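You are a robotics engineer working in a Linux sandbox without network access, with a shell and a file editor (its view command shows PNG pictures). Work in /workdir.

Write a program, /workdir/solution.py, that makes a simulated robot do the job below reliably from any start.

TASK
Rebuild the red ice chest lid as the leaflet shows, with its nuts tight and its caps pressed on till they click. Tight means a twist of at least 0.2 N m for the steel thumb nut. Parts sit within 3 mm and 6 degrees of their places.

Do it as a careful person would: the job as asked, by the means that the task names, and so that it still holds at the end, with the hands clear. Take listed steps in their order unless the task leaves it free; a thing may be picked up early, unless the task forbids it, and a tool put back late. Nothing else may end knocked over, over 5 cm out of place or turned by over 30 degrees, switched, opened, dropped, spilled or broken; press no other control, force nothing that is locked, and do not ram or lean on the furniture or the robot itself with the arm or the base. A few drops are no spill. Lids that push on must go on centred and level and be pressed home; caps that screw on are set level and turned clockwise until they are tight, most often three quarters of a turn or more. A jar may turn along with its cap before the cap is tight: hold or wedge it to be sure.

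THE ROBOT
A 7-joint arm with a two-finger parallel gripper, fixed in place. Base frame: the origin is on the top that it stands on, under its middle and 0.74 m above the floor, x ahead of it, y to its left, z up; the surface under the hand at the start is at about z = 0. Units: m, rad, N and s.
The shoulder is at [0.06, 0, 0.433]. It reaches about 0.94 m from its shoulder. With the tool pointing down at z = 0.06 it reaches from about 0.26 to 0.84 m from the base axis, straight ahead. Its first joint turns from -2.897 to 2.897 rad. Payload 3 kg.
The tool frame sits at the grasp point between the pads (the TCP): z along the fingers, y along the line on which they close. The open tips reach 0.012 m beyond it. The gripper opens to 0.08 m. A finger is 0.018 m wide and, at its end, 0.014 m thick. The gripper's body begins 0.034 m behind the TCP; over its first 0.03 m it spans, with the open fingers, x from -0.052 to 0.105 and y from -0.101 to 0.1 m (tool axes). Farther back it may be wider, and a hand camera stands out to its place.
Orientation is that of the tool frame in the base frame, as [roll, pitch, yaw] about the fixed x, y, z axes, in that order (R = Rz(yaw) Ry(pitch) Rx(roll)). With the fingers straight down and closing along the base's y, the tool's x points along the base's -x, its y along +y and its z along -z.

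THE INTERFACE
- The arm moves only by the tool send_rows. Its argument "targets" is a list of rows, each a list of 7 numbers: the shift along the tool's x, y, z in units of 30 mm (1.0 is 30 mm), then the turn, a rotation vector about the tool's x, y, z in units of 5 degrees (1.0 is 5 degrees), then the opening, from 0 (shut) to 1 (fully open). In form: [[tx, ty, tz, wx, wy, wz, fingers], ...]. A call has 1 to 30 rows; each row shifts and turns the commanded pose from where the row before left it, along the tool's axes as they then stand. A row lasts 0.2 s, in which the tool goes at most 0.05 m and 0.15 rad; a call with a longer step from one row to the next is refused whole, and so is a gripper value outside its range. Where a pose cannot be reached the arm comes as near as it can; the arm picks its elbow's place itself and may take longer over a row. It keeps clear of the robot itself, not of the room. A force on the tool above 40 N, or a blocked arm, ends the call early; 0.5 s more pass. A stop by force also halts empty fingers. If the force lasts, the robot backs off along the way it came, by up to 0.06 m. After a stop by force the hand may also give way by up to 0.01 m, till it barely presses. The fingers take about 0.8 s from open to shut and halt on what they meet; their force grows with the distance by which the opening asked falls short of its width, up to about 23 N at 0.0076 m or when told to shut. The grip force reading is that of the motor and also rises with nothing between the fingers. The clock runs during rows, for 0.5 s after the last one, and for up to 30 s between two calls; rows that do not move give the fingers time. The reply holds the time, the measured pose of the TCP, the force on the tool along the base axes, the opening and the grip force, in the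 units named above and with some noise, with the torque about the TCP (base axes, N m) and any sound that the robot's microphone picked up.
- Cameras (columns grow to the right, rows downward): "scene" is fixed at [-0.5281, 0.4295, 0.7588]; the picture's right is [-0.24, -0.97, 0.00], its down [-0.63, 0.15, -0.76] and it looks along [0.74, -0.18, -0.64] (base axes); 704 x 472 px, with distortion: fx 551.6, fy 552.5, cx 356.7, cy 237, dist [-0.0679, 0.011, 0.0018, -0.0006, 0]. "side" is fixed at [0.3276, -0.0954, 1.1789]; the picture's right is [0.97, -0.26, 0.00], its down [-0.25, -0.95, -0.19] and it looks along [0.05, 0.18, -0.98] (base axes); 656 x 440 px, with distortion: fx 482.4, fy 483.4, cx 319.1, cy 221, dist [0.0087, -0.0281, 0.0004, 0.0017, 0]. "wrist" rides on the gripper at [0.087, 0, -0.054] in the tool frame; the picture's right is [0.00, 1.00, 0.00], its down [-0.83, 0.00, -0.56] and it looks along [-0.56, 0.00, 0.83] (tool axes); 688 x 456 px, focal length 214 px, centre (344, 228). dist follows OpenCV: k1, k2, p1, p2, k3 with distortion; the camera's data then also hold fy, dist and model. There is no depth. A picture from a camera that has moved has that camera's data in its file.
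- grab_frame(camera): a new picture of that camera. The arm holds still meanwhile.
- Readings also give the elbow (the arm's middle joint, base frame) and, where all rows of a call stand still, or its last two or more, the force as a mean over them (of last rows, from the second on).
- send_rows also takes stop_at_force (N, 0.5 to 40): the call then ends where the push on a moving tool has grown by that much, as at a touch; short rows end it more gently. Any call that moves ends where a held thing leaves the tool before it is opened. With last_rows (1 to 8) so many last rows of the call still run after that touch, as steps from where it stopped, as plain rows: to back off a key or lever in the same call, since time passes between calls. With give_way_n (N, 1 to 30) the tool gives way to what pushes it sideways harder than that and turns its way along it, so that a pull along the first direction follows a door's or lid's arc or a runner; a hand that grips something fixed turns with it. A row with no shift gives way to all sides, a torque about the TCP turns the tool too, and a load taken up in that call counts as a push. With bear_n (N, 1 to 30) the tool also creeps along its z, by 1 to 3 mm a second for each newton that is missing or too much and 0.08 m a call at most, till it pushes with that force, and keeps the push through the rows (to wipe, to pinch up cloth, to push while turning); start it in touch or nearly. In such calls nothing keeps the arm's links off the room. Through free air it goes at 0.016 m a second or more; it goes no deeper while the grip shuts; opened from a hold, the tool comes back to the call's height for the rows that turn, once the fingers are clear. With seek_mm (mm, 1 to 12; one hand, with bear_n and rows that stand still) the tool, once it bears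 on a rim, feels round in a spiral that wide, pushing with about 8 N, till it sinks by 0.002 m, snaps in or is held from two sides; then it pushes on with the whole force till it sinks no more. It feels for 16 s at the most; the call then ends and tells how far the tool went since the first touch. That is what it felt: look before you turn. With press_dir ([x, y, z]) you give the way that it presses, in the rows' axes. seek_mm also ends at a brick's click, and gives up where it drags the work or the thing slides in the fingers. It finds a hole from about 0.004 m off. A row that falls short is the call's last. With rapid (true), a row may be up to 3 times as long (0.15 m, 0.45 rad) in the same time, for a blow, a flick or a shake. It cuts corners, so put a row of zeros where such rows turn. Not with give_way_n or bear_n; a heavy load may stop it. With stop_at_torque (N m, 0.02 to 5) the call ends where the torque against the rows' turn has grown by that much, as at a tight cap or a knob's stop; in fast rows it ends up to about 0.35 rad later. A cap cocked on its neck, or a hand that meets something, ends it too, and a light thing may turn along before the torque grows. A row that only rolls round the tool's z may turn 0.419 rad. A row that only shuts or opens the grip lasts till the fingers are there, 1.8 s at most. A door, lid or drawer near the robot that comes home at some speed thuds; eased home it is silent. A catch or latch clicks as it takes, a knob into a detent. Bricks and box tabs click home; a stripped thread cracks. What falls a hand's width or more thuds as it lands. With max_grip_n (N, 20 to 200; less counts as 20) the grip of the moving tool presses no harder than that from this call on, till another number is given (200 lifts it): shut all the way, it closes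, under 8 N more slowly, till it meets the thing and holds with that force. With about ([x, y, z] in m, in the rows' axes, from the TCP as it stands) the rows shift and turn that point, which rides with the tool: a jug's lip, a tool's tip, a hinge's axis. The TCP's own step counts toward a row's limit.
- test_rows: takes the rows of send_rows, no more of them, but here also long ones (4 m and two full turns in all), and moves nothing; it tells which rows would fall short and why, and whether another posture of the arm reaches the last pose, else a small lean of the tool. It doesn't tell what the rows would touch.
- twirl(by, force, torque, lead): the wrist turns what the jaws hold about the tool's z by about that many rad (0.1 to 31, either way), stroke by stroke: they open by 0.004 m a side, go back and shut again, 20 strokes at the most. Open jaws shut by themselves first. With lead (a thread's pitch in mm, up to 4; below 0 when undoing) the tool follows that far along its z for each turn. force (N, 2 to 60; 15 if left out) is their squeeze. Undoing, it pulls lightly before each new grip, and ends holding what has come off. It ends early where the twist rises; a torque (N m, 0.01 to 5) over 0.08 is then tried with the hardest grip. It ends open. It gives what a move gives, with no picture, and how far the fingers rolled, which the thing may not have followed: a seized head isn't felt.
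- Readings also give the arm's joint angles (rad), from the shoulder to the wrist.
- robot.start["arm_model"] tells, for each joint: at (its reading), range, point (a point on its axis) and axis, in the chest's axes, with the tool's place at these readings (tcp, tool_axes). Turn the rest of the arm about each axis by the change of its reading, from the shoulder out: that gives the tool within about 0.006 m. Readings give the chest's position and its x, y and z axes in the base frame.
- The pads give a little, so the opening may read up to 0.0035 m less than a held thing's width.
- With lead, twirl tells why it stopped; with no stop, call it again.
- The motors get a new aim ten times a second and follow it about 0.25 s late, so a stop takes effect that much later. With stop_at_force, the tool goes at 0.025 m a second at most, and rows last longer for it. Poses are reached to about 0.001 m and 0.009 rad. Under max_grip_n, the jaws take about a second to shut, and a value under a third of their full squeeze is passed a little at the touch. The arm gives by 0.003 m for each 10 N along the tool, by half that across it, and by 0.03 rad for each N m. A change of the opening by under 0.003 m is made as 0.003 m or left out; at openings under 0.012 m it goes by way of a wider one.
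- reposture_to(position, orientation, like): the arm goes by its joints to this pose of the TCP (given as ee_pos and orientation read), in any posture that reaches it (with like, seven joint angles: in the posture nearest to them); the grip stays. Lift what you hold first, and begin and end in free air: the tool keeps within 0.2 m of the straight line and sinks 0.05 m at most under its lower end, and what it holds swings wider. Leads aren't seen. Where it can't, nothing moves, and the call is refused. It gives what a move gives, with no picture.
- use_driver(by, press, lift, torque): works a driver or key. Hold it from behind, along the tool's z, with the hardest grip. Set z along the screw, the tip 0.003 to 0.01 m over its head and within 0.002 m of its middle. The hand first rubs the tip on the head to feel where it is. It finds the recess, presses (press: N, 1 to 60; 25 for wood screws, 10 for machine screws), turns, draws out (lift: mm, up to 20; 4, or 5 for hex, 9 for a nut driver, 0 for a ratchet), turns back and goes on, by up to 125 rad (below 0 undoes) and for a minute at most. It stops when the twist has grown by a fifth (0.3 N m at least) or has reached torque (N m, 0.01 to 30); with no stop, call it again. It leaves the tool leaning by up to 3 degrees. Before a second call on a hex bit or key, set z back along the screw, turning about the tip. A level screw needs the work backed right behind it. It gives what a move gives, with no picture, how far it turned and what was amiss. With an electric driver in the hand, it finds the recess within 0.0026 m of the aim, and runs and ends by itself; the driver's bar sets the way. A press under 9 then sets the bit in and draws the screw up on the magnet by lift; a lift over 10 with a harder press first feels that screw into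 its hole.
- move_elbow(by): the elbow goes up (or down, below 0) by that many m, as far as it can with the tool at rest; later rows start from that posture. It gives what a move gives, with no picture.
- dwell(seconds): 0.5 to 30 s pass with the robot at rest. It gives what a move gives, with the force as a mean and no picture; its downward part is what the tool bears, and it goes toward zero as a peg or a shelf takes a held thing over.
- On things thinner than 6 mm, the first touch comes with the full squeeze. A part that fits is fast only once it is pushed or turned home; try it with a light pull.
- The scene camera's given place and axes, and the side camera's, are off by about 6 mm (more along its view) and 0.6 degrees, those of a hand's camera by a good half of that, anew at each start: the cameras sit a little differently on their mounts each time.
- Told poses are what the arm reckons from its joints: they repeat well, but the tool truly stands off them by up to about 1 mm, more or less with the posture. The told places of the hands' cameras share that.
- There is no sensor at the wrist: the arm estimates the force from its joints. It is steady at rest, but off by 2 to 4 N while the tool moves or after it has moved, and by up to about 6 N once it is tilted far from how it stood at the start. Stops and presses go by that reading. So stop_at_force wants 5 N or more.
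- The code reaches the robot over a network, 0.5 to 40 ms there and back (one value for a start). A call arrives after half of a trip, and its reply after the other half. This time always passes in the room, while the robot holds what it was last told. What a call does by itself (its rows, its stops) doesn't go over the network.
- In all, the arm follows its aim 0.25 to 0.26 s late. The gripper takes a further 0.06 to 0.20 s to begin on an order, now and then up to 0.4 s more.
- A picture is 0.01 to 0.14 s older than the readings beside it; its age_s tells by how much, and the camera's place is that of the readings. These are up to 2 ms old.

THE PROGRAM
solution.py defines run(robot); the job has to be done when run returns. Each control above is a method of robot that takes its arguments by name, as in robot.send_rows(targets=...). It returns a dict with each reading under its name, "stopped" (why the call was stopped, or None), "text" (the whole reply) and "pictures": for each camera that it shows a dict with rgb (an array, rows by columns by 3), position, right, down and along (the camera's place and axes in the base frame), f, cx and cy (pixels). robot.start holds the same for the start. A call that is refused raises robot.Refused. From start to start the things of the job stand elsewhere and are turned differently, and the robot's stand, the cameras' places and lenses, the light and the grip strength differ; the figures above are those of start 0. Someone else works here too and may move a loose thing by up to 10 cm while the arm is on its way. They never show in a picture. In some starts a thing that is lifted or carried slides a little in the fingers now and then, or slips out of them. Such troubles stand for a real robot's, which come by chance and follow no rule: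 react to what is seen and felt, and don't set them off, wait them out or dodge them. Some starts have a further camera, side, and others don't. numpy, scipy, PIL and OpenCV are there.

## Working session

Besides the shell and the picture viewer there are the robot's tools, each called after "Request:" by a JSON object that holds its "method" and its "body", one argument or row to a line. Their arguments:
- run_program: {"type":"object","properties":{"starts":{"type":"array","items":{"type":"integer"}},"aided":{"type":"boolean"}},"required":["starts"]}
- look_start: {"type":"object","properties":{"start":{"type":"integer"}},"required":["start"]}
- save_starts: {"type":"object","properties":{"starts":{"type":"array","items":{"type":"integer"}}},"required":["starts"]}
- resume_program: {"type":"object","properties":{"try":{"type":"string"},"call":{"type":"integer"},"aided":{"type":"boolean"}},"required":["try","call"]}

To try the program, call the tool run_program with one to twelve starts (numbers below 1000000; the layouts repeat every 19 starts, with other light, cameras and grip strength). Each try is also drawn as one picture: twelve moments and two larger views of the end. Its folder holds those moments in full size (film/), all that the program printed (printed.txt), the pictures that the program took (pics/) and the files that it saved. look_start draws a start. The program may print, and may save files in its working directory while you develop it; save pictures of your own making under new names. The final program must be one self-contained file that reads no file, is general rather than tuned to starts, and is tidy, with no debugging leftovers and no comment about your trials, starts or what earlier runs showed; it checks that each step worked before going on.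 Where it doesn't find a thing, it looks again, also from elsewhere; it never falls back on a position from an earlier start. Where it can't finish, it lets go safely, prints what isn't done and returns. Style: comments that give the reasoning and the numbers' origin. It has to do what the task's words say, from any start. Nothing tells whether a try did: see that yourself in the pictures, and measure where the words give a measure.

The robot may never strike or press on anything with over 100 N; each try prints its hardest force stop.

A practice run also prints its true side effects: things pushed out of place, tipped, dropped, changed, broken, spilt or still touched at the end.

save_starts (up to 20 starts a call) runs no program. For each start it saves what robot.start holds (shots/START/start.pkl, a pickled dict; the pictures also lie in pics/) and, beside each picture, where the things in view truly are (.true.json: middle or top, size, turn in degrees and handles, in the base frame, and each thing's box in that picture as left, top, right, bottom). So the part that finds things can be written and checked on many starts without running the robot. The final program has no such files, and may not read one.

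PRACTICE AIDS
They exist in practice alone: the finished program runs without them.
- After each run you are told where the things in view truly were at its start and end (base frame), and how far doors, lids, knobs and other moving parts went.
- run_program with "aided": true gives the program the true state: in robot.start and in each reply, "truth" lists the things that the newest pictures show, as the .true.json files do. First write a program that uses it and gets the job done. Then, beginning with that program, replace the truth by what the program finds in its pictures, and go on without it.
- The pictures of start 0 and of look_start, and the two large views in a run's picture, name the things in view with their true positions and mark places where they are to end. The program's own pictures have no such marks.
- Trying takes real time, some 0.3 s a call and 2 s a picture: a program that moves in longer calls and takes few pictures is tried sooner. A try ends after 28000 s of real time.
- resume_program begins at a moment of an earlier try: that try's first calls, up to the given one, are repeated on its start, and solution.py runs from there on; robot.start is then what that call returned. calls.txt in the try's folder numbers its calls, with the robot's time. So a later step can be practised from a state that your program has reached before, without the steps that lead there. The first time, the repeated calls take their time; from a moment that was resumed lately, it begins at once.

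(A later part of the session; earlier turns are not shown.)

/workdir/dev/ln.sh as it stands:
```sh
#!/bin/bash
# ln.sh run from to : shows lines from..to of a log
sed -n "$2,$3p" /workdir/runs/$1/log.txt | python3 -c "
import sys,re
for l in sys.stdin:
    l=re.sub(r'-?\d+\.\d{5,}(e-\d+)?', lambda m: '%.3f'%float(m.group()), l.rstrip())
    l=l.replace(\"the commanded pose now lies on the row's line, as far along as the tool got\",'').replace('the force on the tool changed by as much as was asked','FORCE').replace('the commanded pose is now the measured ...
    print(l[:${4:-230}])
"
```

Request:
{"method": "run_program", "body": {
  "starts": [95,107,111,104,100,98,97,106,109,112,113,108],
  "aided": false
}}

```text
start 95: the program ran to its end; ended at 1340 s after 870 calls; force stops 1, the hardest at 40 N; side effects: none; picture: runs/025_start95/film.png
truly, at the start (base frame, m): long foam block middle [0.357, 0.441, 0.015], turned 79.0 degrees; short foam block middle [0.08, 0.428, 0.015], turned 89.0 degrees; short foam block middle [0.541, 0.406, 0.015], turned -114.0 degrees; long foam block middle [0.184, 0.431, 0.015], turned 80.0 degrees; lid liner middle [-0.087, 0.325, 0.016], turned 77.0 degrees; hinge leaf middle [0.406, 0.232, 0.006], turned 51.0 degrees; hinge leaf middle [0.615, 0.242, 0.006], turned -177.0 degrees; latch catch middle [0.648, 0.434, 0.008], turned 145.0 degrees; steel thumb nut middle [0.475, 0.162, 0.009], turned -116.0 degrees; steel thumb nut middle [0.362, -0.013, 0.009], turned 170.0 degrees; steel thumb nut middle [0.321, 0.13, 0.009], turned 109.0 degrees; press cap middle [0.59, 0.133, 0.009], turned -41.0 degrees; press cap middle [0.488, 0.491, 0.009], turned -64.0 degrees; press cap middle [0.479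, 0.336, 0.009], turned 142.0 degrees; press cap middle [0.222, 0.059, 0.009], turned -100.0 degrees; lid leaflet middle [0.195, 0.589, 0.133], turned 0.0 degrees
truly, at the end (base frame, m): long foam block middle [0.298, 0.259, 0.023], turned -1.0 degrees; short foam block middle [0.239, 0.26, 0.023], turned -1.0 degrees; short foam block middle [0.181, 0.262, 0.023], turned 179.0 degrees; long foam block middle [0.121, 0.262, 0.023], turned 0.0 degrees; lid liner middle [0.211, 0.261, 0.042], turned -1.0 degrees; hinge leaf middle [0.297, 0.345, 0.032], turned -1.0 degrees; hinge leaf middle [0.127, 0.348, 0.032], turned -1.0 degrees; latch catch middle [0.209, 0.173, 0.034], turned -1.0 degrees; steel thumb nut middle [0.127, 0.339, 0.043], turned -76.0 degrees; steel thumb nut middle [0.297, 0.336, 0.043], turned -154.0 degrees; steel thumb nut middle [0.209, 0.183, 0.043], turned -166.0 degrees; press cap middle [0.082, 0.294, 0.039], turned 33.0 degrees; press cap middle [0.339, 0.226, 0.039], turned -79.0 degrees; press cap middle [0.081, 0.23, 0.039], turned -174.0 degrees; press cap middle [0.34, 0.29, 0.039], turned 152.0 degrees; lid shell middle [0.21, 0.26, 0.022], turned -1.0 degrees
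the fingers did not get down to the long foam; trying again
the long foam is not where it was seen; trying again
the latch stands 9 mm off its seat; trying again
The lid is rebuilt.

start 107: the program ran to its end; ended at 1746 s after 1056 calls; force stops 2, the hardest at 40 N; side effects: none; picture: runs/025_start107/film.png
truly, at the start (base frame, m): long foam block middle [0.544, 0.468, 0.015], turned 91.0 degrees; short foam block middle [0.139, 0.43, 0.015], turned -45.0 degrees; short foam block middle [0.329, 0.418, 0.015], turned 146.0 degrees; long foam block middle [0.228, 0.433, 0.015], turned -168.0 degrees; lid liner middle [-0.083, 0.332, 0.016], turned 95.0 degrees; hinge leaf middle [0.64, 0.32, 0.006], turned 66.0 degrees; hinge leaf middle [0.425, 0.168, 0.006], turned 152.0 degrees; latch catch middle [0.48, 0.343, 0.008], turned -91.0 degrees; steel thumb nut middle [0.429, 0.404, 0.009], turned -169.0 degrees; steel thumb nut middle [0.637, 0.407, 0.009], turned -113.0 degrees; steel thumb nut middle [0.402, 0.005, 0.009], turned -154.0 degrees; press cap middle [0.569, 0.344, 0.009], turned -59.0 degrees; press cap middle [0.441, 0.235, 0.009], turned -175.0 degrees; press cap middle [0.179, 0.121, 0.009], turned -9.0 degrees; press cap middle [0.509, 0.18, 0.009], turned -36.0 degrees; lid leaflet middle [0.21, 0.592, 0.133], turned 0.0 degrees
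truly, at the end (base frame, m): long foam block middle [0.12, 0.262, 0.023], turned 179.0 degrees; short foam block middle [0.238, 0.259, 0.023], turned -1.0 degrees; short foam block middle [0.179, 0.26, 0.023], turned 179.0 degrees; long foam block middle [0.297, 0.258, 0.023], turned 179.0 degrees; lid liner middle [0.209, 0.26, 0.042], turned -1.0 degrees; hinge leaf middle [0.296, 0.344, 0.032], turned -1.0 degrees; hinge leaf middle [0.126, 0.347, 0.032], turned -1.0 degrees; latch catch middle [0.207, 0.172, 0.034], turned -1.0 degrees; steel thumb nut middle [0.126, 0.339, 0.043], turned -158.0 degrees; steel thumb nut middle [0.208, 0.183, 0.043], turned -21.0 degrees; steel thumb nut middle [0.296, 0.335, 0.043], turned -133.0 degrees; press cap middle [0.338, 0.226, 0.039], turned -61.0 degrees; press cap middle [0.08, 0.23, 0.039], turned -112.0 degrees; press cap middle [0.179, 0.121, 0.009], turned -9.0 degrees; press cap middle [0.082, 0.294, 0.039], turned 24.0 degrees; lid shell middle [0.21, 0.26, 0.022], turned -1.0 degrees
the cap is not where it was seen; trying again
no nut can be reached; trying again
the fingers closed to 0 mm on the cap; trying again
no cap can be reached; trying again
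no cap can be reached; trying again
no cap can be reached; trying again
no cap can be reached; trying again
no cap can be reached; trying again
no cap can be reached; trying again
no cap can be reached; trying again
Stopped, because no cap can be reached. Not done: cap.

start 111: the program ran to its end; ended at 1504 s after 978 calls; force stops 0; side effects: none; picture: runs/025_start111/film.png
truly, at the start (base frame, m): long foam block middle [0.423, 0.382, 0.015], turned -95.0 degrees; short foam block middle [0.06, 0.411, 0.015], turned 119.0 degrees; short foam block middle [0.358, 0.449, 0.015], turned 80.0 degrees; long foam block middle [0.249, 0.439, 0.015], turned 72.0 degrees; lid liner middle [-0.069, 0.315, 0.016], turned 89.0 degrees; hinge leaf middle [0.581, 0.137, 0.006], turned 111.0 degrees; hinge leaf middle [0.598, 0.307, 0.006], turned 177.0 degrees; latch catch middle [0.525, 0.508, 0.008], turned -93.0 degrees; steel thumb nut middle [0.424, 0.123, 0.009], turned -37.0 degrees; steel thumb nut middle [0.59, 0.205, 0.009], turned 78.0 degrees; steel thumb nut middle [0.454, 0.317, 0.009], turned 8.0 degrees; press cap middle [0.411, 0.29, 0.009], turned -177.0 degrees; press cap middle [0.526, 0.34, 0.009], turned -37.0 degrees; press cap middle [0.648, 0.374, 0.009], turned -23.0 degrees; press cap middle [0.427, 0.24, 0.009], turned 111.0 degrees; lid leaflet middle [0.21, 0.592, 0.133], turned 0.0 degrees
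truly, at the end (base frame, m): long foam block middle [0.122, 0.261, 0.023], turned 179.0 degrees; short foam block middle [0.181, 0.26, 0.023], turned 179.0 degrees; short foam block middle [0.239, 0.259, 0.023], turned -1.0 degrees; long foam block middle [0.298, 0.258, 0.023], turned 179.0 degrees; lid liner middle [0.209, 0.26, 0.042], turned -1.0 degrees; hinge leaf middle [0.296, 0.344, 0.032], turned -1.0 degrees; hinge leaf middle [0.126, 0.346, 0.032], turned -1.0 degrees; latch catch middle [0.208, 0.171, 0.033], turned -1.0 degrees; steel thumb nut middle [0.209, 0.183, 0.043], turned -46.0 degrees; steel thumb nut middle [0.295, 0.336, 0.043], turned 82.0 degrees; steel thumb nut middle [0.125, 0.337, 0.043], turned 28.0 degrees; press cap middle [0.338, 0.226, 0.039], turned -180.0 degrees; press cap middle [0.08, 0.229, 0.039], turned -160.0 degrees; press cap middle [0.339, 0.29, 0.039], turned -10.0 degrees; press cap middle [0.081, 0.293, 0.039], turned 155.0 degrees; lid shell middle [0.209, 0.26, 0.022], turned -1.0 degrees
the long foam is not where it was seen; trying again
the latch stands 9 mm off its seat; trying again
a move with the cap was stopped: out of reach; trying again
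The lid is rebuilt.

start 104: the program ran to its end; ended at 1509 s after 1001 calls; force stops 0; side effects: none; picture: runs/025_start104/film.png
truly, at the start (base frame, m): long foam block middle [0.298, 0.436, 0.015], turned 93.0 degrees; short foam block middle [0.057, 0.437, 0.015], turned 87.0 degrees; short foam block middle [0.406, 0.419, 0.015], turned 96.0 degrees; long foam block middle [0.172, 0.426, 0.015], turned 87.0 degrees; lid liner middle [-0.071, 0.311, 0.016], turned 91.0 degrees; hinge leaf middle [0.481, 0.125, 0.006], turned 86.0 degrees; hinge leaf middle [0.525, 0.509, 0.006], turned -14.0 degrees; latch catch middle [0.621, 0.449, 0.008], turned 67.0 degrees; steel thumb nut middle [0.16, 0.09, 0.009], turned 4.0 degrees; steel thumb nut middle [0.411, 0.288, 0.009], turned 2.0 degrees; steel thumb nut middle [0.399, 0.178, 0.009], turned 156.0 degrees; press cap middle [0.453, 0.278, 0.009], turned -56.0 degrees; press cap middle [0.501, 0.429, 0.009], turned 29.0 degrees; press cap middle [0.384, 0.118, 0.009], turned 149.0 degrees; press cap middle [0.504, 0.306, 0.009], turned -48.0 degrees; lid shell middle [0.21, 0.26, 0.022], turned 0.0 degrees
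truly, at the end (base frame, m): long foam block middle [0.298, 0.261, 0.023], turned -180.0 degrees; short foam block middle [0.239, 0.261, 0.023], turned 0.0 degrees; short foam block middle [0.18, 0.26, 0.023], turned -180.0 degrees; long foam block middle [0.122, 0.259, 0.023], turned -179.0 degrees; lid liner middle [0.209, 0.261, 0.042], turned -180.0 degrees; hinge leaf middle [0.124, 0.346, 0.032], turned 0.0 degrees; hinge leaf middle [0.294, 0.347, 0.032], turned 0.0 degrees; latch catch middle [0.21, 0.173, 0.033], turned 0.0 degrees; steel thumb nut middle [0.21, 0.184, 0.043], turned -11.0 degrees; steel thumb nut middle [0.124, 0.337, 0.043], turned 26.0 degrees; steel thumb nut middle [0.294, 0.338, 0.043], turned 158.0 degrees; press cap middle [0.081, 0.228, 0.039], turned -10.0 degrees; press cap middle [0.08, 0.292, 0.039], turned -151.0 degrees; press cap middle [0.338, 0.293, 0.039], turned 179.0 degrees; press cap middle [0.339, 0.229, 0.039], turned -48.0 degrees; lid shell middle [0.209, 0.261, 0.022], turned 0.0 degrees
a move with the nut was stopped: out of reach; trying again
the latch stands 9 mm off its seat; trying again
The lid is rebuilt.

start 100: the program ran to its end; ended at 1375 s after 1006 calls; force stops 1, the hardest at 40 N; side effects: none; picture: runs/025_start100/film.png
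truly, at the start (base frame, m): long foam block middle [0.378, 0.252, 0.015], turned 41.0 degrees; short foam block middle [0.196, 0.422, 0.015], turned 154.0 degrees; short foam block middle [0.313, -0.003, 0.015], turned 152.0 degrees; long foam block middle [0.266, 0.307, 0.015], turned 58.0 degrees; lid liner middle [-0.011, 0.311, 0.016], turned 48.0 degrees; hinge leaf middle [0.286, -0.091, 0.006], turned 49.0 degrees; hinge leaf middle [0.432, -0.172, 0.006], turned 73.0 degrees; latch catch middle [0.437, 0.13, 0.008], turned -36.0 degrees; steel thumb nut middle [0.436, -0.024, 0.009], turned -161.0 degrees; steel thumb nut middle [0.373, 0.092, 0.009], turned 54.0 degrees; press cap middle [0.38, -0.032, 0.009], turned -51.0 degrees; press cap middle [0.565, 0.075, 0.009], turned 4.0 degrees; press cap middle [0.393, -0.092, 0.009], turned 7.0 degrees; press cap middle [0.48, 0.073, 0.009], turned 147.0 degrees
truly, at the end (base frame, m): long foam block middle [0.128, 0.239, 0.023], turned -45.0 degrees; short foam block middle [0.169, 0.197, 0.023], turned -45.0 degrees; short foam block middle [0.21, 0.157, 0.023], turned 135.0 degrees; long foam block middle [0.252, 0.115, 0.023], turned -45.0 degrees; lid liner middle [0.189, 0.177, 0.042], turned 135.0 degrees; hinge leaf middle [0.31, 0.177, 0.032], turned -45.0 degrees; hinge leaf middle [0.19, 0.298, 0.032], turned -45.0 degrees; latch catch middle [0.128, 0.115, 0.034], turned -45.0 degrees; steel thumb nut middle [0.304, 0.171, 0.043], turned 108.0 degrees; steel thumb nut middle [0.184, 0.292, 0.043], turned -68.0 degrees; press cap middle [0.304, 0.108, 0.039], turned -127.0 degrees; press cap middle [0.076, 0.246, 0.039], turned -103.0 degrees; press cap middle [0.258, 0.063, 0.039],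 turned -67.0 degrees; press cap middle [0.121, 0.291, 0.039], turned 43.0 degrees; lid shell middle [0.19, 0.177, 0.022], turned -45.0 degrees; lid leaflet middle [0.425, 0.411, 0.133], turned -45.0 degrees
The lid is rebuilt.

start 98: the program ran to its end; ended at 2264 s after 1407 calls; force stops 0; side effects: none; picture: runs/025_start98/film.png
truly, at the start (base frame, m): long foam block middle [0.361, 0.505, 0.015], turned 166.0 degrees; short foam block middle [-0.207, 0.418, 0.015], turned 98.0 degrees; short foam block middle [0.158, 0.445, 0.015], turned -108.0 degrees; long foam block middle [0.051, 0.436, 0.015], turned -43.0 degrees; lid liner middle [-0.283, 0.201, 0.016], turned 84.0 degrees; hinge leaf middle [0.333, 0.248, 0.006], turned 52.0 degrees; hinge leaf middle [0.46, 0.208, 0.006], turned 23.0 degrees; latch catch middle [0.247, 0.262, 0.008], turned -131.0 degrees; steel thumb nut middle [0.222, 0.079, 0.009], turned -166.0 degrees; steel thumb nut middle [0.316, 0.394, 0.009], turned 149.0 degrees; steel thumb nut middle [0.253, 0.35, 0.009], turned 161.0 degrees; press cap middle [0.187, 0.358, 0.009], turned 121.0 degrees; press cap middle [0.355, 0.163, 0.009], turned -69.0 degrees; press cap middle [0.278, 0.479, 0.009], turned -4.0 degrees; press cap middle [0.305, 0.072, 0.009], turned 111.0 degrees; lid leaflet middle [0.007, 0.596, 0.133], turned 0.0 degrees
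truly, at the end (base frame, m): long foam block middle [-0.08, 0.259, 0.023], turned 180.0 degrees; short foam block middle [0.038, 0.259, 0.023], turned 0.0 degrees; short foam block middle [-0.021, 0.259, 0.023], turned -180.0 degrees; long foam block middle [0.098, 0.26, 0.023], turned 1.0 degrees; lid liner middle [0.01, 0.259, 0.042], turned -180.0 degrees; hinge leaf middle [0.094, 0.345, 0.032], turned 0.0 degrees; hinge leaf middle [-0.076, 0.346, 0.032], turned 0.0 degrees; latch catch middle [0.009, 0.172, 0.034], turned 0.0 degrees; steel thumb nut middle [0.009, 0.183, 0.043], turned 159.0 degrees; steel thumb nut middle [-0.076, 0.337, 0.043], turned -174.0 degrees; steel thumb nut middle [0.094, 0.337, 0.043], turned -172.0 degrees; press cap middle [-0.12, 0.228, 0.039], turned -164.0 degrees; press cap middle [0.138, 0.292, 0.04], turned 20.0 degrees; press cap middle [-0.12, 0.292, 0.039], turned 71.0 degrees; press cap middle [0.138, 0.228, 0.039], turned 126.0 degrees; lid shell middle [0.009, 0.26, 0.022], turned 0.0 degrees
the cap is not where it was seen; trying again
no part could be taken; trying again
The lid is rebuilt.

start 97: the program ran to its end; ended at 1078 s after 728 calls; force stops 0; side effects: none; picture: runs/025_start97/film.png
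truly, at the start (base frame, m): long foam block middle [0.608, -0.007, 0.015], turned 45.0 degrees; short foam block middle [0.433, 0.163, 0.015], turned 77.0 degrees; short foam block middle [0.721, -0.149, 0.015], turned 100.0 degrees; long foam block middle [0.532, 0.089, 0.015], turned 68.0 degrees; lid liner middle [0.289, 0.189, 0.016], turned 46.0 degrees; hinge leaf middle [0.687, -0.307, 0.006], turned -47.0 degrees; hinge leaf middle [0.89, -0.026, 0.006], turned 145.0 degrees; latch catch middle [0.649, -0.215, 0.008], turned -1.0 degrees; steel thumb nut middle [0.539, -0.269, 0.009], turned 46.0 degrees; steel thumb nut middle [0.595, -0.167, 0.009], turned 129.0 degrees; steel thumb nut middle [0.674, -0.059, 0.009], turned -19.0 degrees; press cap middle [0.448, -0.31, 0.009], turned -110.0 degrees; press cap middle [0.48, -0.462, 0.009], turned -103.0 degrees; press cap middle [0.74, -0.346, 0.009], turned 51.0 degrees; press cap middle [0.427, -0.248, 0.009], turned -48.0 degrees; lid leaflet middle [0.673, 0.164, 0.133], turned -45.0 degrees
truly, at the end (base frame, m): long foam block middle [0.378, -0.007, 0.023], turned 134.0 degrees; short foam block middle [0.419, -0.05, 0.023], turned 134.0 degrees; short foam block middle [0.459, -0.093, 0.023], turned 134.0 degrees; long foam block middle [0.5, -0.135, 0.023], turned 133.0 degrees; lid liner middle [0.438, -0.07, 0.042], turned -46.0 degrees; hinge leaf middle [0.442, 0.049, 0.032], turned -47.0 degrees; hinge leaf middle [0.559, -0.074, 0.032], turned -46.0 degrees; latch catch middle [0.375, -0.131, 0.033], turned -46.0 degrees; steel thumb nut middle [0.435, 0.044, 0.043], turned 52.0 degrees; steel thumb nut middle [0.553, -0.079, 0.043], turned 143.0 degrees; steel thumb nut middle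 [0.383, -0.124, 0.043], turned -63.0 degrees; press cap middle [0.326, 0.0, 0.039], turned 24.0 degrees; press cap middle [0.372, 0.044, 0.039], turned -45.0 degrees; press cap middle [0.551, -0.142, 0.039], turned 56.0 degrees; press cap middle [0.505, -0.186, 0.039], turned -34.0 degrees; lid shell middle [0.439, -0.071, 0.022], turned -46.0 degrees
no hinge can be reached; trying again
the cap is not where it was seen; trying again
The lid is rebuilt.

start 106: the program ran to its end; ended at 914 s after 603 calls; force stops 1, the hardest at 40 N; side effects: none; picture: runs/025_start106/film.png
truly, at the start (base frame, m): long foam block middle [0.605, -0.011, 0.015], turned 28.0 degrees; short foam block middle [0.467, 0.179, 0.015], turned 48.0 degrees; short foam block middle [0.85, -0.18, 0.015], turned -104.0 degrees; long foam block middle [0.541, 0.082, 0.015], turned 44.0 degrees; lid liner middle [0.243, 0.149, 0.016], turned 52.0 degrees; hinge leaf middle [0.453, -0.435, 0.006], turned 109.0 degrees; hinge leaf middle [0.296, -0.26, 0.006], turned 122.0 degrees; latch catch middle [0.662, -0.095, 0.008], turned -51.0 degrees; steel thumb nut middle [0.682, -0.169, 0.009], turned 48.0 degrees; steel thumb nut middle [0.564, -0.228, 0.009], turned 0.0 degrees; steel thumb nut middle [0.746, -0.111, 0.009], turned 160.0 degrees; press cap middle [0.601, -0.363, 0.009], turned -139.0 degrees; press cap middle [0.364, -0.333, 0.009], turned -20.0 degrees; press cap middle [0.431, -0.277, 0.009], turned -134.0 degrees; press cap middle [0.695, -0.318, 0.009], turned 61.0 degrees; lid leaflet middle [0.673, 0.164, 0.133], turned -45.0 degrees
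truly, at the end (base frame, m): long foam block middle [0.377, -0.008, 0.023], turned 134.0 degrees; short foam block middle [0.418, -0.051, 0.023], turned -46.0 degrees; short foam block middle [0.459, -0.093, 0.023], turned -46.0 degrees; long foam block middle [0.5, -0.135, 0.023], turned 134.0 degrees; lid liner middle [0.439, -0.072, 0.042], turned -46.0 degrees; hinge leaf middle [0.559, -0.073, 0.032], turned -46.0 degrees; hinge leaf middle [0.441, 0.048, 0.032], turned -46.0 degrees; latch catch middle [0.376, -0.132, 0.034], turned -45.0 degrees; steel thumb nut middle [0.553, -0.079, 0.043], turned 26.0 degrees; steel thumb nut middle [0.434, 0.043, 0.043], turned 11.0 degrees; steel thumb nut middle [0.383, -0.125, 0.043], turned 125.0 degrees; press cap middle [0.505, -0.186, 0.039], turned -125.0 degrees; press cap middle [0.371, 0.044, 0.039], turned 40.0 degrees; press cap middle [0.326, -0.001, 0.039], turned 18.0 degrees; press cap middle [0.551, -0.141, 0.039], turned 75.0 degrees; lid shell middle [0.438, -0.071, 0.022], turned -46.0 degrees
The lid is rebuilt.

start 109: the program ran to its end; ended at 956 s after 604 calls; force stops 1, the hardest at 40 N; side effects: none; picture: runs/025_start109/film.png
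truly, at the start (base frame, m): long foam block middle [0.644, -0.196, 0.015], turned -143.0 degrees; short foam block middle [0.451, 0.134, 0.015], turned 44.0 degrees; short foam block middle [0.705, -0.393, 0.015], turned -10.0 degrees; long foam block middle [0.593, 0.019, 0.015], turned 58.0 degrees; lid liner middle [0.276, 0.185, 0.016], turned 44.0 degrees; hinge leaf middle [0.85, -0.132, 0.006], turned -108.0 degrees; hinge leaf middle [0.793, -0.209, 0.006], turned -31.0 degrees; latch catch middle [0.66, -0.082, 0.008], turned -134.0 degrees; steel thumb nut middle [0.571, -0.266, 0.009], turned 62.0 degrees; steel thumb nut middle [0.394, -0.35, 0.009], turned -163.0 degrees; steel thumb nut middle [0.728, -0.309, 0.009], turned -31.0 degrees; press cap middle [0.582, -0.426, 0.009], turned -94.0 degrees; press cap middle [0.432, -0.25, 0.009], turned 170.0 degrees; press cap middle [0.345, -0.374, 0.009], turned 109.0 degrees; press cap middle [0.703, -0.133, 0.009], turned -96.0 degrees; lid shell middle [0.438, -0.071, 0.022], turned -45.0 degrees
truly, at the end (base frame, m): long foam block middle [0.377, -0.007, 0.023], turned -45.0 degrees; short foam block middle [0.459, -0.093, 0.023], turned 134.0 degrees; long foam block middle [0.5, -0.135, 0.023], turned 134.0 degrees; lid liner middle [0.439, -0.071, 0.042], turned -46.0 degrees; hinge leaf middle [0.559, -0.073, 0.032], turned -46.0 degrees; hinge leaf middle [0.44, 0.049, 0.032], turned -46.0 degrees; latch catch middle [0.376, -0.133, 0.034], turned -45.0 degrees; steel thumb nut middle [0.553, -0.078, 0.043], turned 56.0 degrees; steel thumb nut middle [0.434, 0.044, 0.043], turned -122.0 degrees; steel thumb nut middle [0.383, -0.125, 0.043], turned -55.0 degrees; press cap middle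 [0.371, 0.044, 0.039], turned -51.0 degrees; press cap middle [0.506, -0.186, 0.039], turned -175.0 degrees; press cap middle [0.325, -0.001, 0.039], turned -102.0 degrees; press cap middle [0.552, -0.141, 0.039], turned -99.0 degrees; lid shell middle [0.438, -0.071, 0.022], turned -46.0 degrees; lid leaflet middle [0.664, 0.18, 0.133], turned -45.0 degrees
The lid is rebuilt.

start 112: the program ran to its end; ended at 1079 s after 680 calls; force stops 0; side effects: none; picture: runs/025_start112/film.png
truly, at the start (base frame, m): long foam block middle [0.439, -0.49, 0.015], turned -31.0 degrees; short foam block middle [0.423, -0.178, 0.015], turned -1.0 degrees; short foam block middle [0.112, -0.568, 0.015], turned -55.0 degrees; long foam block middle [0.44, -0.371, 0.015], turned -9.0 degrees; lid liner middle [0.293, -0.025, 0.016], turned 0.0 degrees; hinge leaf middle [0.065, -0.368, 0.006], turned -161.0 degrees; hinge leaf middle [0.195, -0.723, 0.006], turned 123.0 degrees; latch catch middle [0.306, -0.535, 0.008], turned 108.0 degrees; steel thumb nut middle [0.54, -0.545, 0.009], turned -131.0 degrees; steel thumb nut middle [0.526, -0.664, 0.009], turned 66.0 degrees; steel thumb nut middle [-0.011, -0.402, 0.009], turned -29.0 degrees; press cap middle [0.396, -0.686, 0.009], turned -70.0 degrees; press cap middle [0.086, -0.302, 0.009], turned -107.0 degrees; press cap middle [0.465, -0.63, 0.009], turned -105.0 degrees; press cap middle [0.418, -0.639, 0.009], turned 142.0 degrees; lid shell middle [0.26, -0.31, 0.022], turned -90.0 degrees
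truly, at the end (base frame, m): long foam block middle [0.262, -0.221, 0.023], turned 89.0 degrees; short foam block middle [0.26, -0.339, 0.023], turned -91.0 degrees; short foam block middle [0.261, -0.28, 0.023], turned 89.0 degrees; long foam block middle [0.259, -0.399, 0.023], turned 89.0 degrees; lid liner middle [0.261, -0.309, 0.042], turned -91.0 degrees; hinge leaf middle [0.348, -0.226, 0.032], turned -91.0 degrees; hinge leaf middle [0.344, -0.397, 0.032], turned -92.0 degrees; latch catch middle [0.173, -0.308, 0.033], turned -91.0 degrees; steel thumb nut middle [0.183, -0.308, 0.043], turned -171.0 degrees; steel thumb nut middle [0.335, -0.396, 0.043], turned 56.0 degrees; steel thumb nut middle [0.339, -0.227, 0.043], turned 18.0 degrees; press cap middle [0.225, -0.438, 0.039], turned -73.0 degrees; press cap middle [0.289, -0.44, 0.039], turned -78.0 degrees; press cap middle [0.295, -0.182, 0.039], turned -91.0 degrees; press cap middle [0.231, -0.18, 0.039], turned -84.0 degrees; lid shell middle [0.26, -0.31, 0.022], turned -91.0 degrees
the nut slipped out of the fingers; trying again
The lid is rebuilt.

start 113: the program ran to its end; ended at 1125 s after 710 calls; force stops 2, the hardest at 40 N; side effects: none; picture: runs/025_start113/film.png
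truly, at the start (base frame, m): long foam block middle [0.422, -0.345, 0.015], turned -25.0 degrees; short foam block middle [0.442, -0.085, 0.015], turned -88.0 degrees; short foam block middle [0.331, -0.572, 0.015], turned 25.0 degrees; long foam block middle [0.433, -0.18, 0.015], turned 10.0 degrees; lid liner middle [0.299, 0.016, 0.016], turned -5.0 degrees; hinge leaf middle [0.425, -0.662, 0.006], turned -167.0 degrees; hinge leaf middle [0.197, -0.481, 0.006], turned -171.0 degrees; latch catch middle [0.08, -0.523, 0.008], turned -128.0 degrees; steel thumb nut middle [0.442, -0.589, 0.009], turned -158.0 degrees; steel thumb nut middle [0.367, -0.488, 0.009], turned 9.0 degrees; steel thumb nut middle [0.156, -0.546, 0.009], turned -149.0 degrees; press cap middle [0.094, -0.378, 0.009], turned 60.0 degrees; press cap middle [0.085, -0.225, 0.009], turned -4.0 degrees; press cap middle [0.544, -0.514, 0.009], turned 69.0 degrees; press cap middle [0.206, -0.623, 0.009], turned -80.0 degrees; lid shell middle [0.26, -0.26, 0.022], turned -90.0 degrees
truly, at the end (base frame, m): long foam block middle [0.262, -0.172, 0.023], turned -91.0 degrees; short foam block middle [0.261, -0.23, 0.023], turned 89.0 degrees; lid liner middle [0.259, -0.26, 0.042], turned -91.0 degrees; hinge leaf middle [0.344, -0.346, 0.032], turned -91.0 degrees; hinge leaf middle [0.346, -0.177, 0.032], turned -91.0 degrees; latch catch middle [0.173, -0.258, 0.034], turned -91.0 degrees; steel thumb nut middle [0.183, -0.259, 0.043], turned -116.0 degrees; steel thumb nut middle [0.335, -0.347, 0.043], turned 4.0 degrees; steel thumb nut middle [0.338, -0.177, 0.043], turned -119.0 degrees; press cap middle [0.23, -0.131, 0.039], turned 164.0 degrees; press cap middle [0.29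, -0.39, 0.039], turned 131.0 degrees; press cap middle [0.226, -0.389, 0.039], turned 127.0 degrees; press cap middle [0.294, -0.132, 0.039], turned 54.0 degrees; lid shell middle [0.26, -0.26, 0.022], turned -91.0 degrees; lid leaflet middle [0.591, -0.255, 0.133], turned -90.0 degrees
the long foam stands 7 mm off its seat; trying again
The lid is rebuilt.

start 108: the program ran to its end; ended at 1215 s after 801 calls; force stops 1, the hardest at 40 N; side effects: none; picture: runs/025_start108/film.png
truly, at the start (base frame, m): long foam block middle [0.641, -0.026, 0.015], turned 32.0 degrees; short foam block middle [0.462, 0.126, 0.015], turned 53.0 degrees; short foam block middle [0.721, -0.103, 0.015], turned 37.0 degrees; long foam block middle [0.547, 0.065, 0.015], turned 33.0 degrees; lid liner middle [0.248, 0.122, 0.016], turned 48.0 degrees; hinge leaf middle [0.401, -0.351, 0.006], turned -130.0 degrees; hinge leaf middle [0.87, -0.058, 0.006], turned 58.0 degrees; latch catch middle [0.819, -0.291, 0.008], turned -160.0 degrees; steel thumb nut middle [0.788, -0.154, 0.009], turned -129.0 degrees; steel thumb nut middle [0.559, -0.269, 0.009], turned 23.0 degrees; steel thumb nut middle [0.678, -0.286, 0.009], turned -33.0 degrees; press cap middle [0.48, -0.319, 0.009], turned 49.0 degrees; press cap middle [0.525, -0.351, 0.009], turned 81.0 degrees; press cap middle [0.673, -0.218, 0.009], turned 131.0 degrees; press cap middle [0.599, -0.204, 0.009], turned -134.0 degrees; lid shell middle [0.438, -0.071, 0.022], turned -45.0 degrees
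truly, at the end (base frame, m): long foam block middle [0.378, -0.007, 0.023], turned 134.0 degrees; short foam block middle [0.419, -0.048, 0.023], turned 134.0 degrees; short foam block middle [0.46, -0.091, 0.023], turned 134.0 degrees; long foam block middle [0.5, -0.134, 0.023], turned 134.0 degrees; lid liner middle [0.439, -0.07, 0.042], turned 134.0 degrees; hinge leaf middle [0.441, 0.051, 0.032], turned -46.0 degrees; hinge leaf middle [0.559, -0.07, 0.032], turned -45.0 degrees; latch catch middle [0.376, -0.131, 0.033], turned -46.0 degrees; steel thumb nut middle [0.384, -0.124, 0.043], turned 180.0 degrees; steel thumb nut middle [0.434, 0.044, 0.043], turned 33.0 degrees; steel thumb nut middle [0.553, -0.077, 0.043], turned -45.0 degrees; press cap middle [0.326, 0.0, 0.039], turned -177.0 degrees; press cap middle [0.371, 0.044, 0.039], turned 130.0 degrees; press cap middle [0.552, -0.14, 0.039], turned 131.0 degrees; press cap middle [0.506, -0.185, 0.039], turned -136.0 degrees; lid shell middle [0.439, -0.07, 0.022], turned -46.0 degrees
the fingers did not get down to the long foam; trying again
The lid is rebuilt.
```

```bash
cd /workdir; for s in 95 111 104; do n=$(grep -n "latch stands" runs/025_start$s/log.txt | head -1 | cut -d: -f1); echo "== $s"; bash dev/ln.sh 025_start$s $((n-26)) $((n+0)) 250 | grep -v "# down"; grep -n "studied\|verify latch" runs/025_start$s/log.txt; done
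```

```text
== 95
# last look 0.63 111 [-0.12 -0.62  0.  ]
263 t403 rows [0,0,0,0,0,0,0,1] 200 -> [0.6497,0.4347,0.0139] F [-0.36,0.25,1.26] T [-0.11,0.06,0.01] op 0.0477 25.7
264 t405 rows [0,0,-50,0,0,0,0,3] -> [0.6496,0.4354,0.0631] F [0.5,0.7,-0.6] T [-0.09,0.03,-0.06] op 0.0477 25.9
265 t410 rows [92.1,-50.7,-35.5,12.4,-23.3,-103.4,0,18] -> [0.5438,0.3272,0.0866] F [2.1,1.6,-1.5] T [-0.13,0.26,-0.15] op 0.0477 26.2
266 t415 rows [-62.4,301.6,-101.8,-8.4,-23.2,-108.9,0,23] -> [0.2109,0.1736,0.1197] F [0.9,-0.4,-1.0] T [0.02,0.14,-0.03] op 0.0477 26.2
267 t416 rows [-0.1,-0.1,30,0,0,0,0,2] -> [0.2106,0.1731,0.0896] F [0,0.3,-1.5] T [-0.01,-0.01,0.06] op 0.0477 26.1
268 grab_frame pic 62
# shell 1.0 43 [-0.26 -0.05  0.85 -3.02] [1.45 0.24 0.19 3.09]
269 t417 rows [-0.4,0.1,29.0,0,0,0.2,0,2] -> [0.2104,0.173,0.0603] F [0.7,1.4,-0.6] T [-0.13,0.03,0.02] op 0.0477 25.6
270 t419 rows [-0.1,0,22.5,0,0,0,0,8] 6 -> [0.2107,0.173,0.0393] F [0.8,-0.5,2.8] T [0.08,0.14,0.11] op 0.0477 25.6 <<stopped in row 8: FORCE; >>
271 t420 rows [0,0,-1.2,0,0,0,0,1] -> [0.211,0.1731,0.04] F [-0.6,1.1,1.4] T [-0.07,-0.03,0.06] op 0.0477 25.7
272 t421 rows [0,0,0,0,0,0,54.0,1] -> [0.211,0.1731,0.04] F [-0.42,1.22,1.86] T [-0.08,-0.01,0.06] op 0.0536 0.1
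273 t422 rows [0.1,0,-21.5,0,0,0,54.0,1] -> [0.2104,0.1728,0.0618] F [0.1,0.6,-0.5] T [0.02,-0.04,-0.03] op 0.0536 0.1
274 t423 rows [0,0,0,0,0,0,12.0,1] -> [0.2104,0.1729,0.0616] F [0.13,0.55,-0.24] T [0.01,-0.04,-0.02] op 0.0123 0.0
275 t423 rows [0,0,0,0,0,0,12.0,1] -> [0.2104,0.1729,0.0616] F [0.13,0.53,-0.22] T [0.02,-0.04,-0.01] op 0.0123 0.1
276 t425 rows [-0.1,0,18.8,0,0,0,12.0,10] 8 -> [0.2104,0.1733,0.0552] F [-0.1,0,2.0] T [0.03,-0.09,-0.04] op 0.0123 0.0 <<stopped in row 6: FORCE; >>
# pressed [-0.18  0.17  9.2 ]
277 t426 rows [0,0,13.3,0,0,0,12.0,7] 11.2 -> [0.2105,0.1734,0.0552] F [-0.1,0,0.7] T [0.02,-0.13,-0.08] op 0.0123 0.1 <<stopped in row 4: FORCE; >>
# pressed [-0.08  0.27  9.2 ]
278 t427 rows [0,0,-6.8,0,0,0,12.0,2] -> [0.2103,0.1736,0.0618] F [0.8,0.3,-1.4] T [0.06,0.06,-0.01] op 0.0123 0.1
279 t428 rows [0,0,0,0,0,0,56.0,1] -> [0.2103,0.1736,0.0617] F [0.78,0.31,-1.44] T [0.07,0.05,-0.02] op 0.0563 0.1
280 t429 rows [0.4,-0.1,-27.9,0,0,-0.2,56.0,2] -> [0.2106,0.1732,0.0894] F [-0.3,0.9,1.6] T [-0.18,-0.07,-0.01] op 0.0563 0.1
##  the latch stands 9 mm off its seat; trying again
419:# studied latch [210.92 174.02  32.42] 0.61 tilt 0.0
427:# verify latch 0.88 356 [0.55 0.88] -0.04146103972015325
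== 111
277 t460 rows [0,0,0,0,0,0,0,1] 200 -> [0.5254,0.5071,0.0136] F [-0.36,2.73,-0.2] T [-0.13,-0.19,0.17] op 0.0475 39.1
278 t461 rows [0,0,-50,0,0,0,0,3] -> [0.5257,0.5074,0.0635] F [-0.1,2.6,-1.6] T [-0.15,-0.19,0.1] op 0.0475 38.7
279 t465 rows [111.2,125.7,-17.8,10.2,13.2,-34.0,0,11] -> [0.4683,0.3372,0.0845] F [1.2,1.5,-1.0] T [-0.03,0.09,-0.05] op 0.0475 38.3
280 t466 repo [0.468,0.337,0.084] -> [0.4682,0.3374,0.0843] F [0.6,2.1,-2.0] T [-0.14,-0.13,-0.15] op 0.0475 38.7 q [0.6,0.65,0.05,2.18,-1.02,0.33,-0.84]
281 t471 rows [-171.3,230.1,-67.3,3.1,-16.4,-38.7,0,18] -> [0.2157,0.1721,0.1194] F [0.4,2.3,-0.2] T [-0.16,-0.05,-0.01] op 0.0475 38.6
282 t472 rows [0,-0.2,30,0,0,0,0,2] -> [0.2158,0.1717,0.0893] F [0.9,1.1,-1.1] T [0.03,0.14,0.07] op 0.0475 38.9
283 grab_frame pic 62
# shell 0.98 44 [-0.4   0.12 -0.26 -0.47] [1.19 0.23 0.18 3.08]
284 t473 rows [-0.4,-0.1,29.0,0,0,0,0,2] -> [0.2152,0.172,0.0601] F [0.4,1.6,0.0] T [0,-0.14,0.14] op 0.0475 38.7
285 t475 rows [0,0,22.5,0,0,0,0,8] 6 -> [0.2157,0.1718,0.0393] F [-0.1,1.1,1.8] T [0.02,-0.03,0.13] op 0.0474 38.4 <<stopped in row 8: FORCE; >>
286 t476 rows [0,0,-1.2,0,0,0,0,1] -> [0.2156,0.1721,0.0401] F [-0.1,1.7,0.6] T [-0.01,-0.08,0.09] op 0.0474 38.5
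287 t477 rows [0,0,0,0,0,0,54.0,1] -> [0.2156,0.1721,0.0401] F [-0.08,1.75,1.12] T [-0.03,-0.07,0.09] op 0.0545 0.0
288 t477 rows [0,0,-21.5,0,0,0,54.0,1] -> [0.2151,0.172,0.0622] F [-0.7,0.6,-0.3] T [0.13,-0.13,0.09] op 0.0545 0.0
289 t478 rows [0,0,0,0,0,0,12.0,1] -> [0.2152,0.1722,0.062] F [-0.88,0.49,-0.32] T [0.13,-0.22,0.07] op 0.0116 0.0
290 t479 rows [-2.7,-5.5,0,0,0,0,12.0,1] -> [0.2123,0.1773,0.0619] F [1.2,1.9,0.2] T [-0.03,-0.01,0.11] op 0.0116 0.1
291 t481 rows [0,0,18.8,0,0,0,12.0,10] 8 -> [0.2132,0.1773,0.0556] F [1.1,1.4,0.4] T [0,0.01,0.14] op 0.0116 0.0 <<stopped in row 6: FORCE; >>
# pressed [ 0.58 -0.09  9.6 ]
292 t482 rows [0,0,13.7,0,0,0,12.0,7] 11.2 -> [0.2127,0.1774,0.0555] F [0.4,0.9,1.6] T [0.02,0.02,0.08] op 0.0116 0.0 <<stopped in row 3: FORCE; >>
# pressed [0.08 0.01 9.5 ]
293 t483 rows [2.7,5.5,-6.5,0,0,0,12.0,2] -> [0.2152,0.1726,0.0618] F [-1.0,2.2,1.0] T [-0.14,-0.08,0.1] op 0.0116 0.0
294 t484 rows [0,0,0,0,0,0,56.0,1] -> [0.215,0.1725,0.0617] F [-1.02,2.13,1.05] T [-0.13,-0.08,0.09] op 0.0559 0.1
295 t485 rows [0.4,0.1,-27.6,0,0,0,56.0,2] -> [0.2158,0.1722,0.09] F [-0.6,1.2,0.5] T [-0.04,-0.13,-0.03] op 0.0559 0.2
##  the latch stands 9 mm off its seat; trying again
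245:# studied long foam [358.25  41.41  14.49] 0.91 tilt 0.4271188701985358
429:# studied latch [210.21 171.15  33.  ] 0.69 tilt 1.6040835161985014
436:# verify latch 0.9 329 [-0.85 -0.3 ] 0.35385941766051643
== 104
301 t497 rows [0,0,0,0,0,0,0,1] 200 -> [0.621,0.4489,0.0143] F [1.95,-1.08,-0.1] T [0.16,0.27,-0.07] op 0.0473 37.7
302 t498 rows [0,0,-50,0,0,0,0,3] -> [0.6207,0.4491,0.0642] F [1.9,-0.4,-2.9] T [0.15,0.31,-0.21] op 0.0473 37.7
303 t502 rows [-160.1,-23.5,-33.0,-15.9,5.5,31.1,0,12] -> [0.4935,0.3447,0.0796] F [0.7,0.7,-1.3] T [-0.04,0.14,-0.18] op 0.0473 37.6
304 t504 repo [0.493,0.345,0.079] -> [0.4934,0.3457,0.0793] F [-0.2,0.5,-2.1] T [-0.03,0,-0.25] op 0.0473 37.5 q [0.4,0.72,0.23,2.09,-1.26,0.4,-2.01]
305 t509 rows [-310.1,80.9,-87.8,8.2,-14.8,35.9,0,20] -> [0.2089,0.1722,0.1203] F [0.7,0,-1.8] T [0.06,0.08,-0.18] op 0.0473 38.3
306 t510 rows [0.1,-0.1,30,0,0,0,0,2] -> [0.209,0.172,0.0902] F [0.2,-0.1,-0.6] T [0.01,0,-0.17] op 0.0473 37.9
307 grab_frame pic 65
# shell 1.0 43 [-0.64  0.26 -0.24 -0.72] [1.19 0.25 0.2  3.38]
308 t510 rows [-0.6,-0.3,29.0,0,0,0,0,2] -> [0.2086,0.1726,0.0611] F [1.2,-0.5,-1.7] T [0.12,0.18,-0.07] op 0.0473 37.9
309 t513 rows [0,0,22.5,0,0,0,0,8] 6 -> [0.2085,0.1728,0.0403] F [2.9,-1.3,-0.3] T [0.23,0.38,-0.15] op 0.0473 37.7 <<stopped in row 8: FORCE; >>
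310 t514 rows [0,0,-1.2,0,0,0,0,1] -> [0.2088,0.1727,0.0416] F [3.1,-1.0,-1.7] T [0.14,0.33,-0.19] op 0.0473 37.1
311 t514 rows [0,0,0,0,0,0,54.0,1] -> [0.2087,0.1727,0.0416] F [2.82,-1.02,-1.14] T [0.16,0.35,-0.2] op 0.0543 0.2
312 t515 rows [0,0,-20.5,0,0,0,54.0,1] -> [0.2088,0.1724,0.0619] F [1.2,-1.4,-0.7] T [0.24,0.14,-0.14] op 0.0543 0.0
313 t517 rows [0,0,0,0,0,0,12.0,1] -> [0.2088,0.1724,0.0616] F [1.34,-1.63,-0.64] T [0.24,0.16,-0.15] op 0.012 0.2
314 t518 rows [0,0,0,0,0,0,12.0,1] -> [0.2088,0.1724,0.0616] F [1.32,-1.62,-0.59] T [0.23,0.15,-0.14] op 0.012 0.0
315 t519 rows [0,0,18.8,0,0,0,12.0,10] 8 -> [0.208,0.1727,0.0552] F [0.6,-1.1,0.2] T [0.26,0.08,0.01] op 0.012 0.0 <<stopped in row 7: FORCE; >>
# pressed [-0.77  0.51  9.2 ]
316 t521 rows [0,0,13.3,0,0,0,12.0,7] 11.2 -> [0.208,0.1726,0.0552] F [1.2,-0.7,0.0] T [0.17,0.17,-0.07] op 0.012 0.1 <<stopped in row 3: FORCE; >>
# pressed [-0.77  0.41  9.2 ]
317 t522 rows [0,0,-6.8,0,0,0,12.0,2] -> [0.2087,0.1723,0.0617] F [1.1,-1.5,-2.2] T [0.12,0.12,-0.1] op 0.012 0.1
318 t523 rows [0,0,0,0,0,0,56.0,1] -> [0.2088,0.1723,0.0616] F [1.33,-1.38,-1.86] T [0.07,0.16,-0.14] op 0.056 0.1
319 t524 rows [0.6,0.3,-28.3,0,0,0,56.0,2] -> [0.2093,0.1722,0.0906] F [1.1,-0.6,-1.6] T [0.02,0.18,-0.15] op 0.056 0.2
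##  the latch stands 9 mm off its seat; trying again
120:# studied long foam [598.04 326.46  14.96] 0.95 tilt 0.6250590898351448
280:# studied long foam [599.39 328.69  14.86] 0.97 tilt 1.9466727335859695
457:# studied latch [208.17 173.26  32.53] 0.77 tilt 1.5826684154494761
466:# verify latch 0.9 362 [-1.03  0.95] 0.11783682558478098
```

```bash
cd /workdir; grep -n "#" runs/025_start107/log.txt | grep -v "hardship\|# down\|# turns\|# shell\|# follow\|# pressed\|verify\|last look" | cut -c1-260 | sed -n 1,130p
```

```text
3:# study 0.98 267
6:# study 0.95 256
9:# study 0.96 213
13:# study 0.96 223
17:# study 0.98 238
22:# leaflet [ -2. 239.]
44:# listed [('liner', [-0.084, 0.332], 0.71), ('long foam', [0.546, 0.467], 0.87), ('short foam', [0.139, 0.428], 0.85), ('short foam', [0.329, 0.419], 0.85), ('long foam', [0.229, 0.432], 0.82), ('latch', [0.49, 0.341], 0.76), ('hinge', [0.648, 0.316], 0.74)
66:# no nut can be reached
67:# ===== long foam cpu 29
68:# pick long foam at [334. 210.   0.] cost 1.0 price 0.3 lean 0  
72:# inspect [('long foam', 0.9, 86), ('short foam', 0.77, 60)] [-1.67  1.51  0.  ]
111:# ===== short foam cpu 31
112:# pick short foam at [118. 160.   0.] cost 0.7 price 0.0 lean 0  
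116:# inspect [('short foam', 0.95, 74), ('long foam', 0.49, 47)] [-0.01 -0.77  0.  ]
158:# ===== short foam cpu 35
159:# pick short foam at [-72. 168.   0.] cost 0.5 price 0.0 lean 0  
163:# inspect [('short foam', 0.99, 77), ('long foam', 0.53, 51)] [0.24 1.96 0.  ]
198:# ===== long foam cpu 37
199:# pick long foam at [ 18. 172.   0.] cost 0.4 price 0.0 lean 0  
203:# inspect [('long foam', 0.91, 87), ('short foam', 0.73, 57)] [-1.27  1.78  0.  ]
237:# ===== hinge cpu 38
238:# pick hinge at [220. -84.   0.] cost 0.3 price 0.0 lean 0  
242:# inspect [('hinge', 0.86, 178), ('hinge', 0.33, 67), ('latch', 0.31, 59), ('latch', 0.57, 104)] [-0.31  2.34  0.  ]
281:# ===== hinge cpu 41
282:# pick hinge at [438.  60.   0.] cost 0.4 price 0.0 lean 0  
286:# inspect [('hinge', 0.91, 181), ('hinge', 0.39, 81), ('latch', 0.29, 53), ('latch', 0.54, 102)] [-1.44  0.05  0.  ]
320:# ===== latch cpu 42
321:# pick latch at [280.  84.   0.] cost 4.3 price 2.9 lean 15  
325:# inspect [('latch', 0.84, 160), ('hinge', 0.3, 61), ('hinge', 0.55, 109), ('latch', 0.43, 83)] [0.45 1.54 0.  ]
370:# ===== nut cpu 45
371:# pick nut at [218. 146.   0.] cost 0.5 price 0.0 lean 0  
375:# inspect [('nut', 0.75, 69), ('cap', 0.27, 14)] [-0.14 -0.53  0.  ]
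391:# room -190.0 100.00000000000001
478:# ===== nut cpu 47
479:# pick nut at [ 194. -254.    0.] cost 0.4 price 0.0 lean 0  
483:# inspect [('nut', 0.73, 67), ('cap', 0.45, 23)] [-0.33  0.56  0.  ]
499:# room -25.000000000000014 265.0
581:# ===== nut cpu 51
582:# pick nut at [426. 150.   0.] cost 2.6 price 0.0 lean 0  
586:# inspect [('nut', 0.83, 76), ('cap', 0.38, 20)] [ 0.2  -0.12  0.  ]
603:# room -50.0 0.0
881:# ===== liner cpu 54
882:# pick liner at [-294.   70.    0.] cost 1.6 price 0.0 lean 0  
886:# inspect [('liner', 0.78, 110)] [0.19 0.37 0.  ]
922:# ===== cap cpu 59
923:# pick cap at [230. -24.   0.] cost 2.1 price 1.8 lean 30  
927:# inspect [('cap', 1.0, 24), ('nut', 0.23, 14)] [0.84 1.32 0.  ]
974:# ===== cap cpu 74
975:# pick cap at [298. -78.   0.] cost 0.6 price 0.0 lean 0  
979:# inspect [('cap', 0.92, 47), ('nut', 0.29, 27)] [1.67 0.49 0.  ]
1012:# ===== cap cpu 78
1013:# pick cap at [358.  86.   0.] cost 0.3 price 0.0 lean 0  
1017:# inspect [('cap', 0.88, 46), ('nut', 0.23, 21)] [0.43 1.04 0.  ]
1047:# ===== cap cpu 80
1048:# pick cap at [-366.  120.    0.] cost 0.7 price 0.0 lean 0  
1052:# inspect [('cap', 0.4, 21), ('nut', 0.27, 24)] [ 2.72 -3.12  0.  ]
1053:##  the cap is not where it was seen; trying again
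1062:# listed []
1063:##  no nut can be reached; trying again
1073:# listed [('cap', [0.179, 0.12], 0.18)]
1096:# listed [('cap', [0.179, 0.122], 0.17), ('cap', [-0.151, 0.383], 0.29)]
1097:# pick cap at [-362.  120.    0.] cost 0.8 price 0.0 lean 0  
1101:# inspect [('cap', 0.46, 24), ('nut', 0.39, 36)] [-0.82 -2.85  0.  ]
1106:##  the fingers closed to 0 mm on the cap; trying again
1115:# listed [('cap', [-0.151, 0.382], 0.21)]
1141:# listed [('cap', [0.179, 0.12], 0.16), ('cap', [-0.151, 0.383], 0.25)]
1149:# change [0.12 0.34 0.03] 0.21
1156:# studied cap [120.81 339.93  60.04] 0.33 tilt 90.87563526185696
1157:# change [0.3  0.36 0.03] 0.18
1165:# studied cap [300.95 347.57  45.47] 0.27 tilt 86.38486901358102
1166:# change [0.13 0.34 0.05] 0.15
1173:# studied cap [127.99 334.45  60.05] 0.36 tilt 93.35495280244034
1180:# spot [0.18 0.12 0.01] 0.48
1191:# studied cap [178.64 120.85   7.37] 0.86 tilt 0.0
1192:##  no cap can be reached; trying again
1202:# listed [('cap', [0.179, 0.12], 0.17)]
1226:# listed [('cap', [0.179, 0.12], 0.16), ('cap', [-0.149, 0.383], 0.24)]
1234:# change [0.13 0.14 0.03] 0.26
1253:# studied cap [138.35 152.89   7.8 ] 0.34 tilt 108.94174451380479
1254:# change [0.16 0.19 0.05] 0.26
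1267:# studied cap [157.21 202.56  37.41] 0.45 tilt 84.23540019378989
1268:# change [0.14 0.17 0.04] 0.25
1292:# studied cap [141.03 172.86  32.56] 0.47 tilt 96.18750590764125
1299:# spot [0.44 0.43 0.01] 0.49
1308:# studied cap [424.75 437.22   7.97] 0.17 tilt 96.17774234883125
1309:##  no cap can be reached; trying again
1318:# listed [('latch', [0.202, 0.119], 0.43)]
1319:# no cap can be reached
1320:##  no cap can be reached; trying again
1329:# listed [('nut', [0.18, 0.123], 0.14)]
1330:# no cap can be reached
1331:##  no cap can be reached; trying again
1340:# listed [('latch', [0.202, 0.119], 0.43)]
1341:# no cap can be reached
1342:##  no cap can be reached; trying again
1351:# listed [('nut', [0.18, 0.123], 0.14)]
1352:# no cap can be reached
1353:##  no cap can be reached; trying again
1362:# listed [('latch', [0.202, 0.119], 0.43)]
1363:# no cap can be reached
1364:##  no cap can be reached; trying again
```

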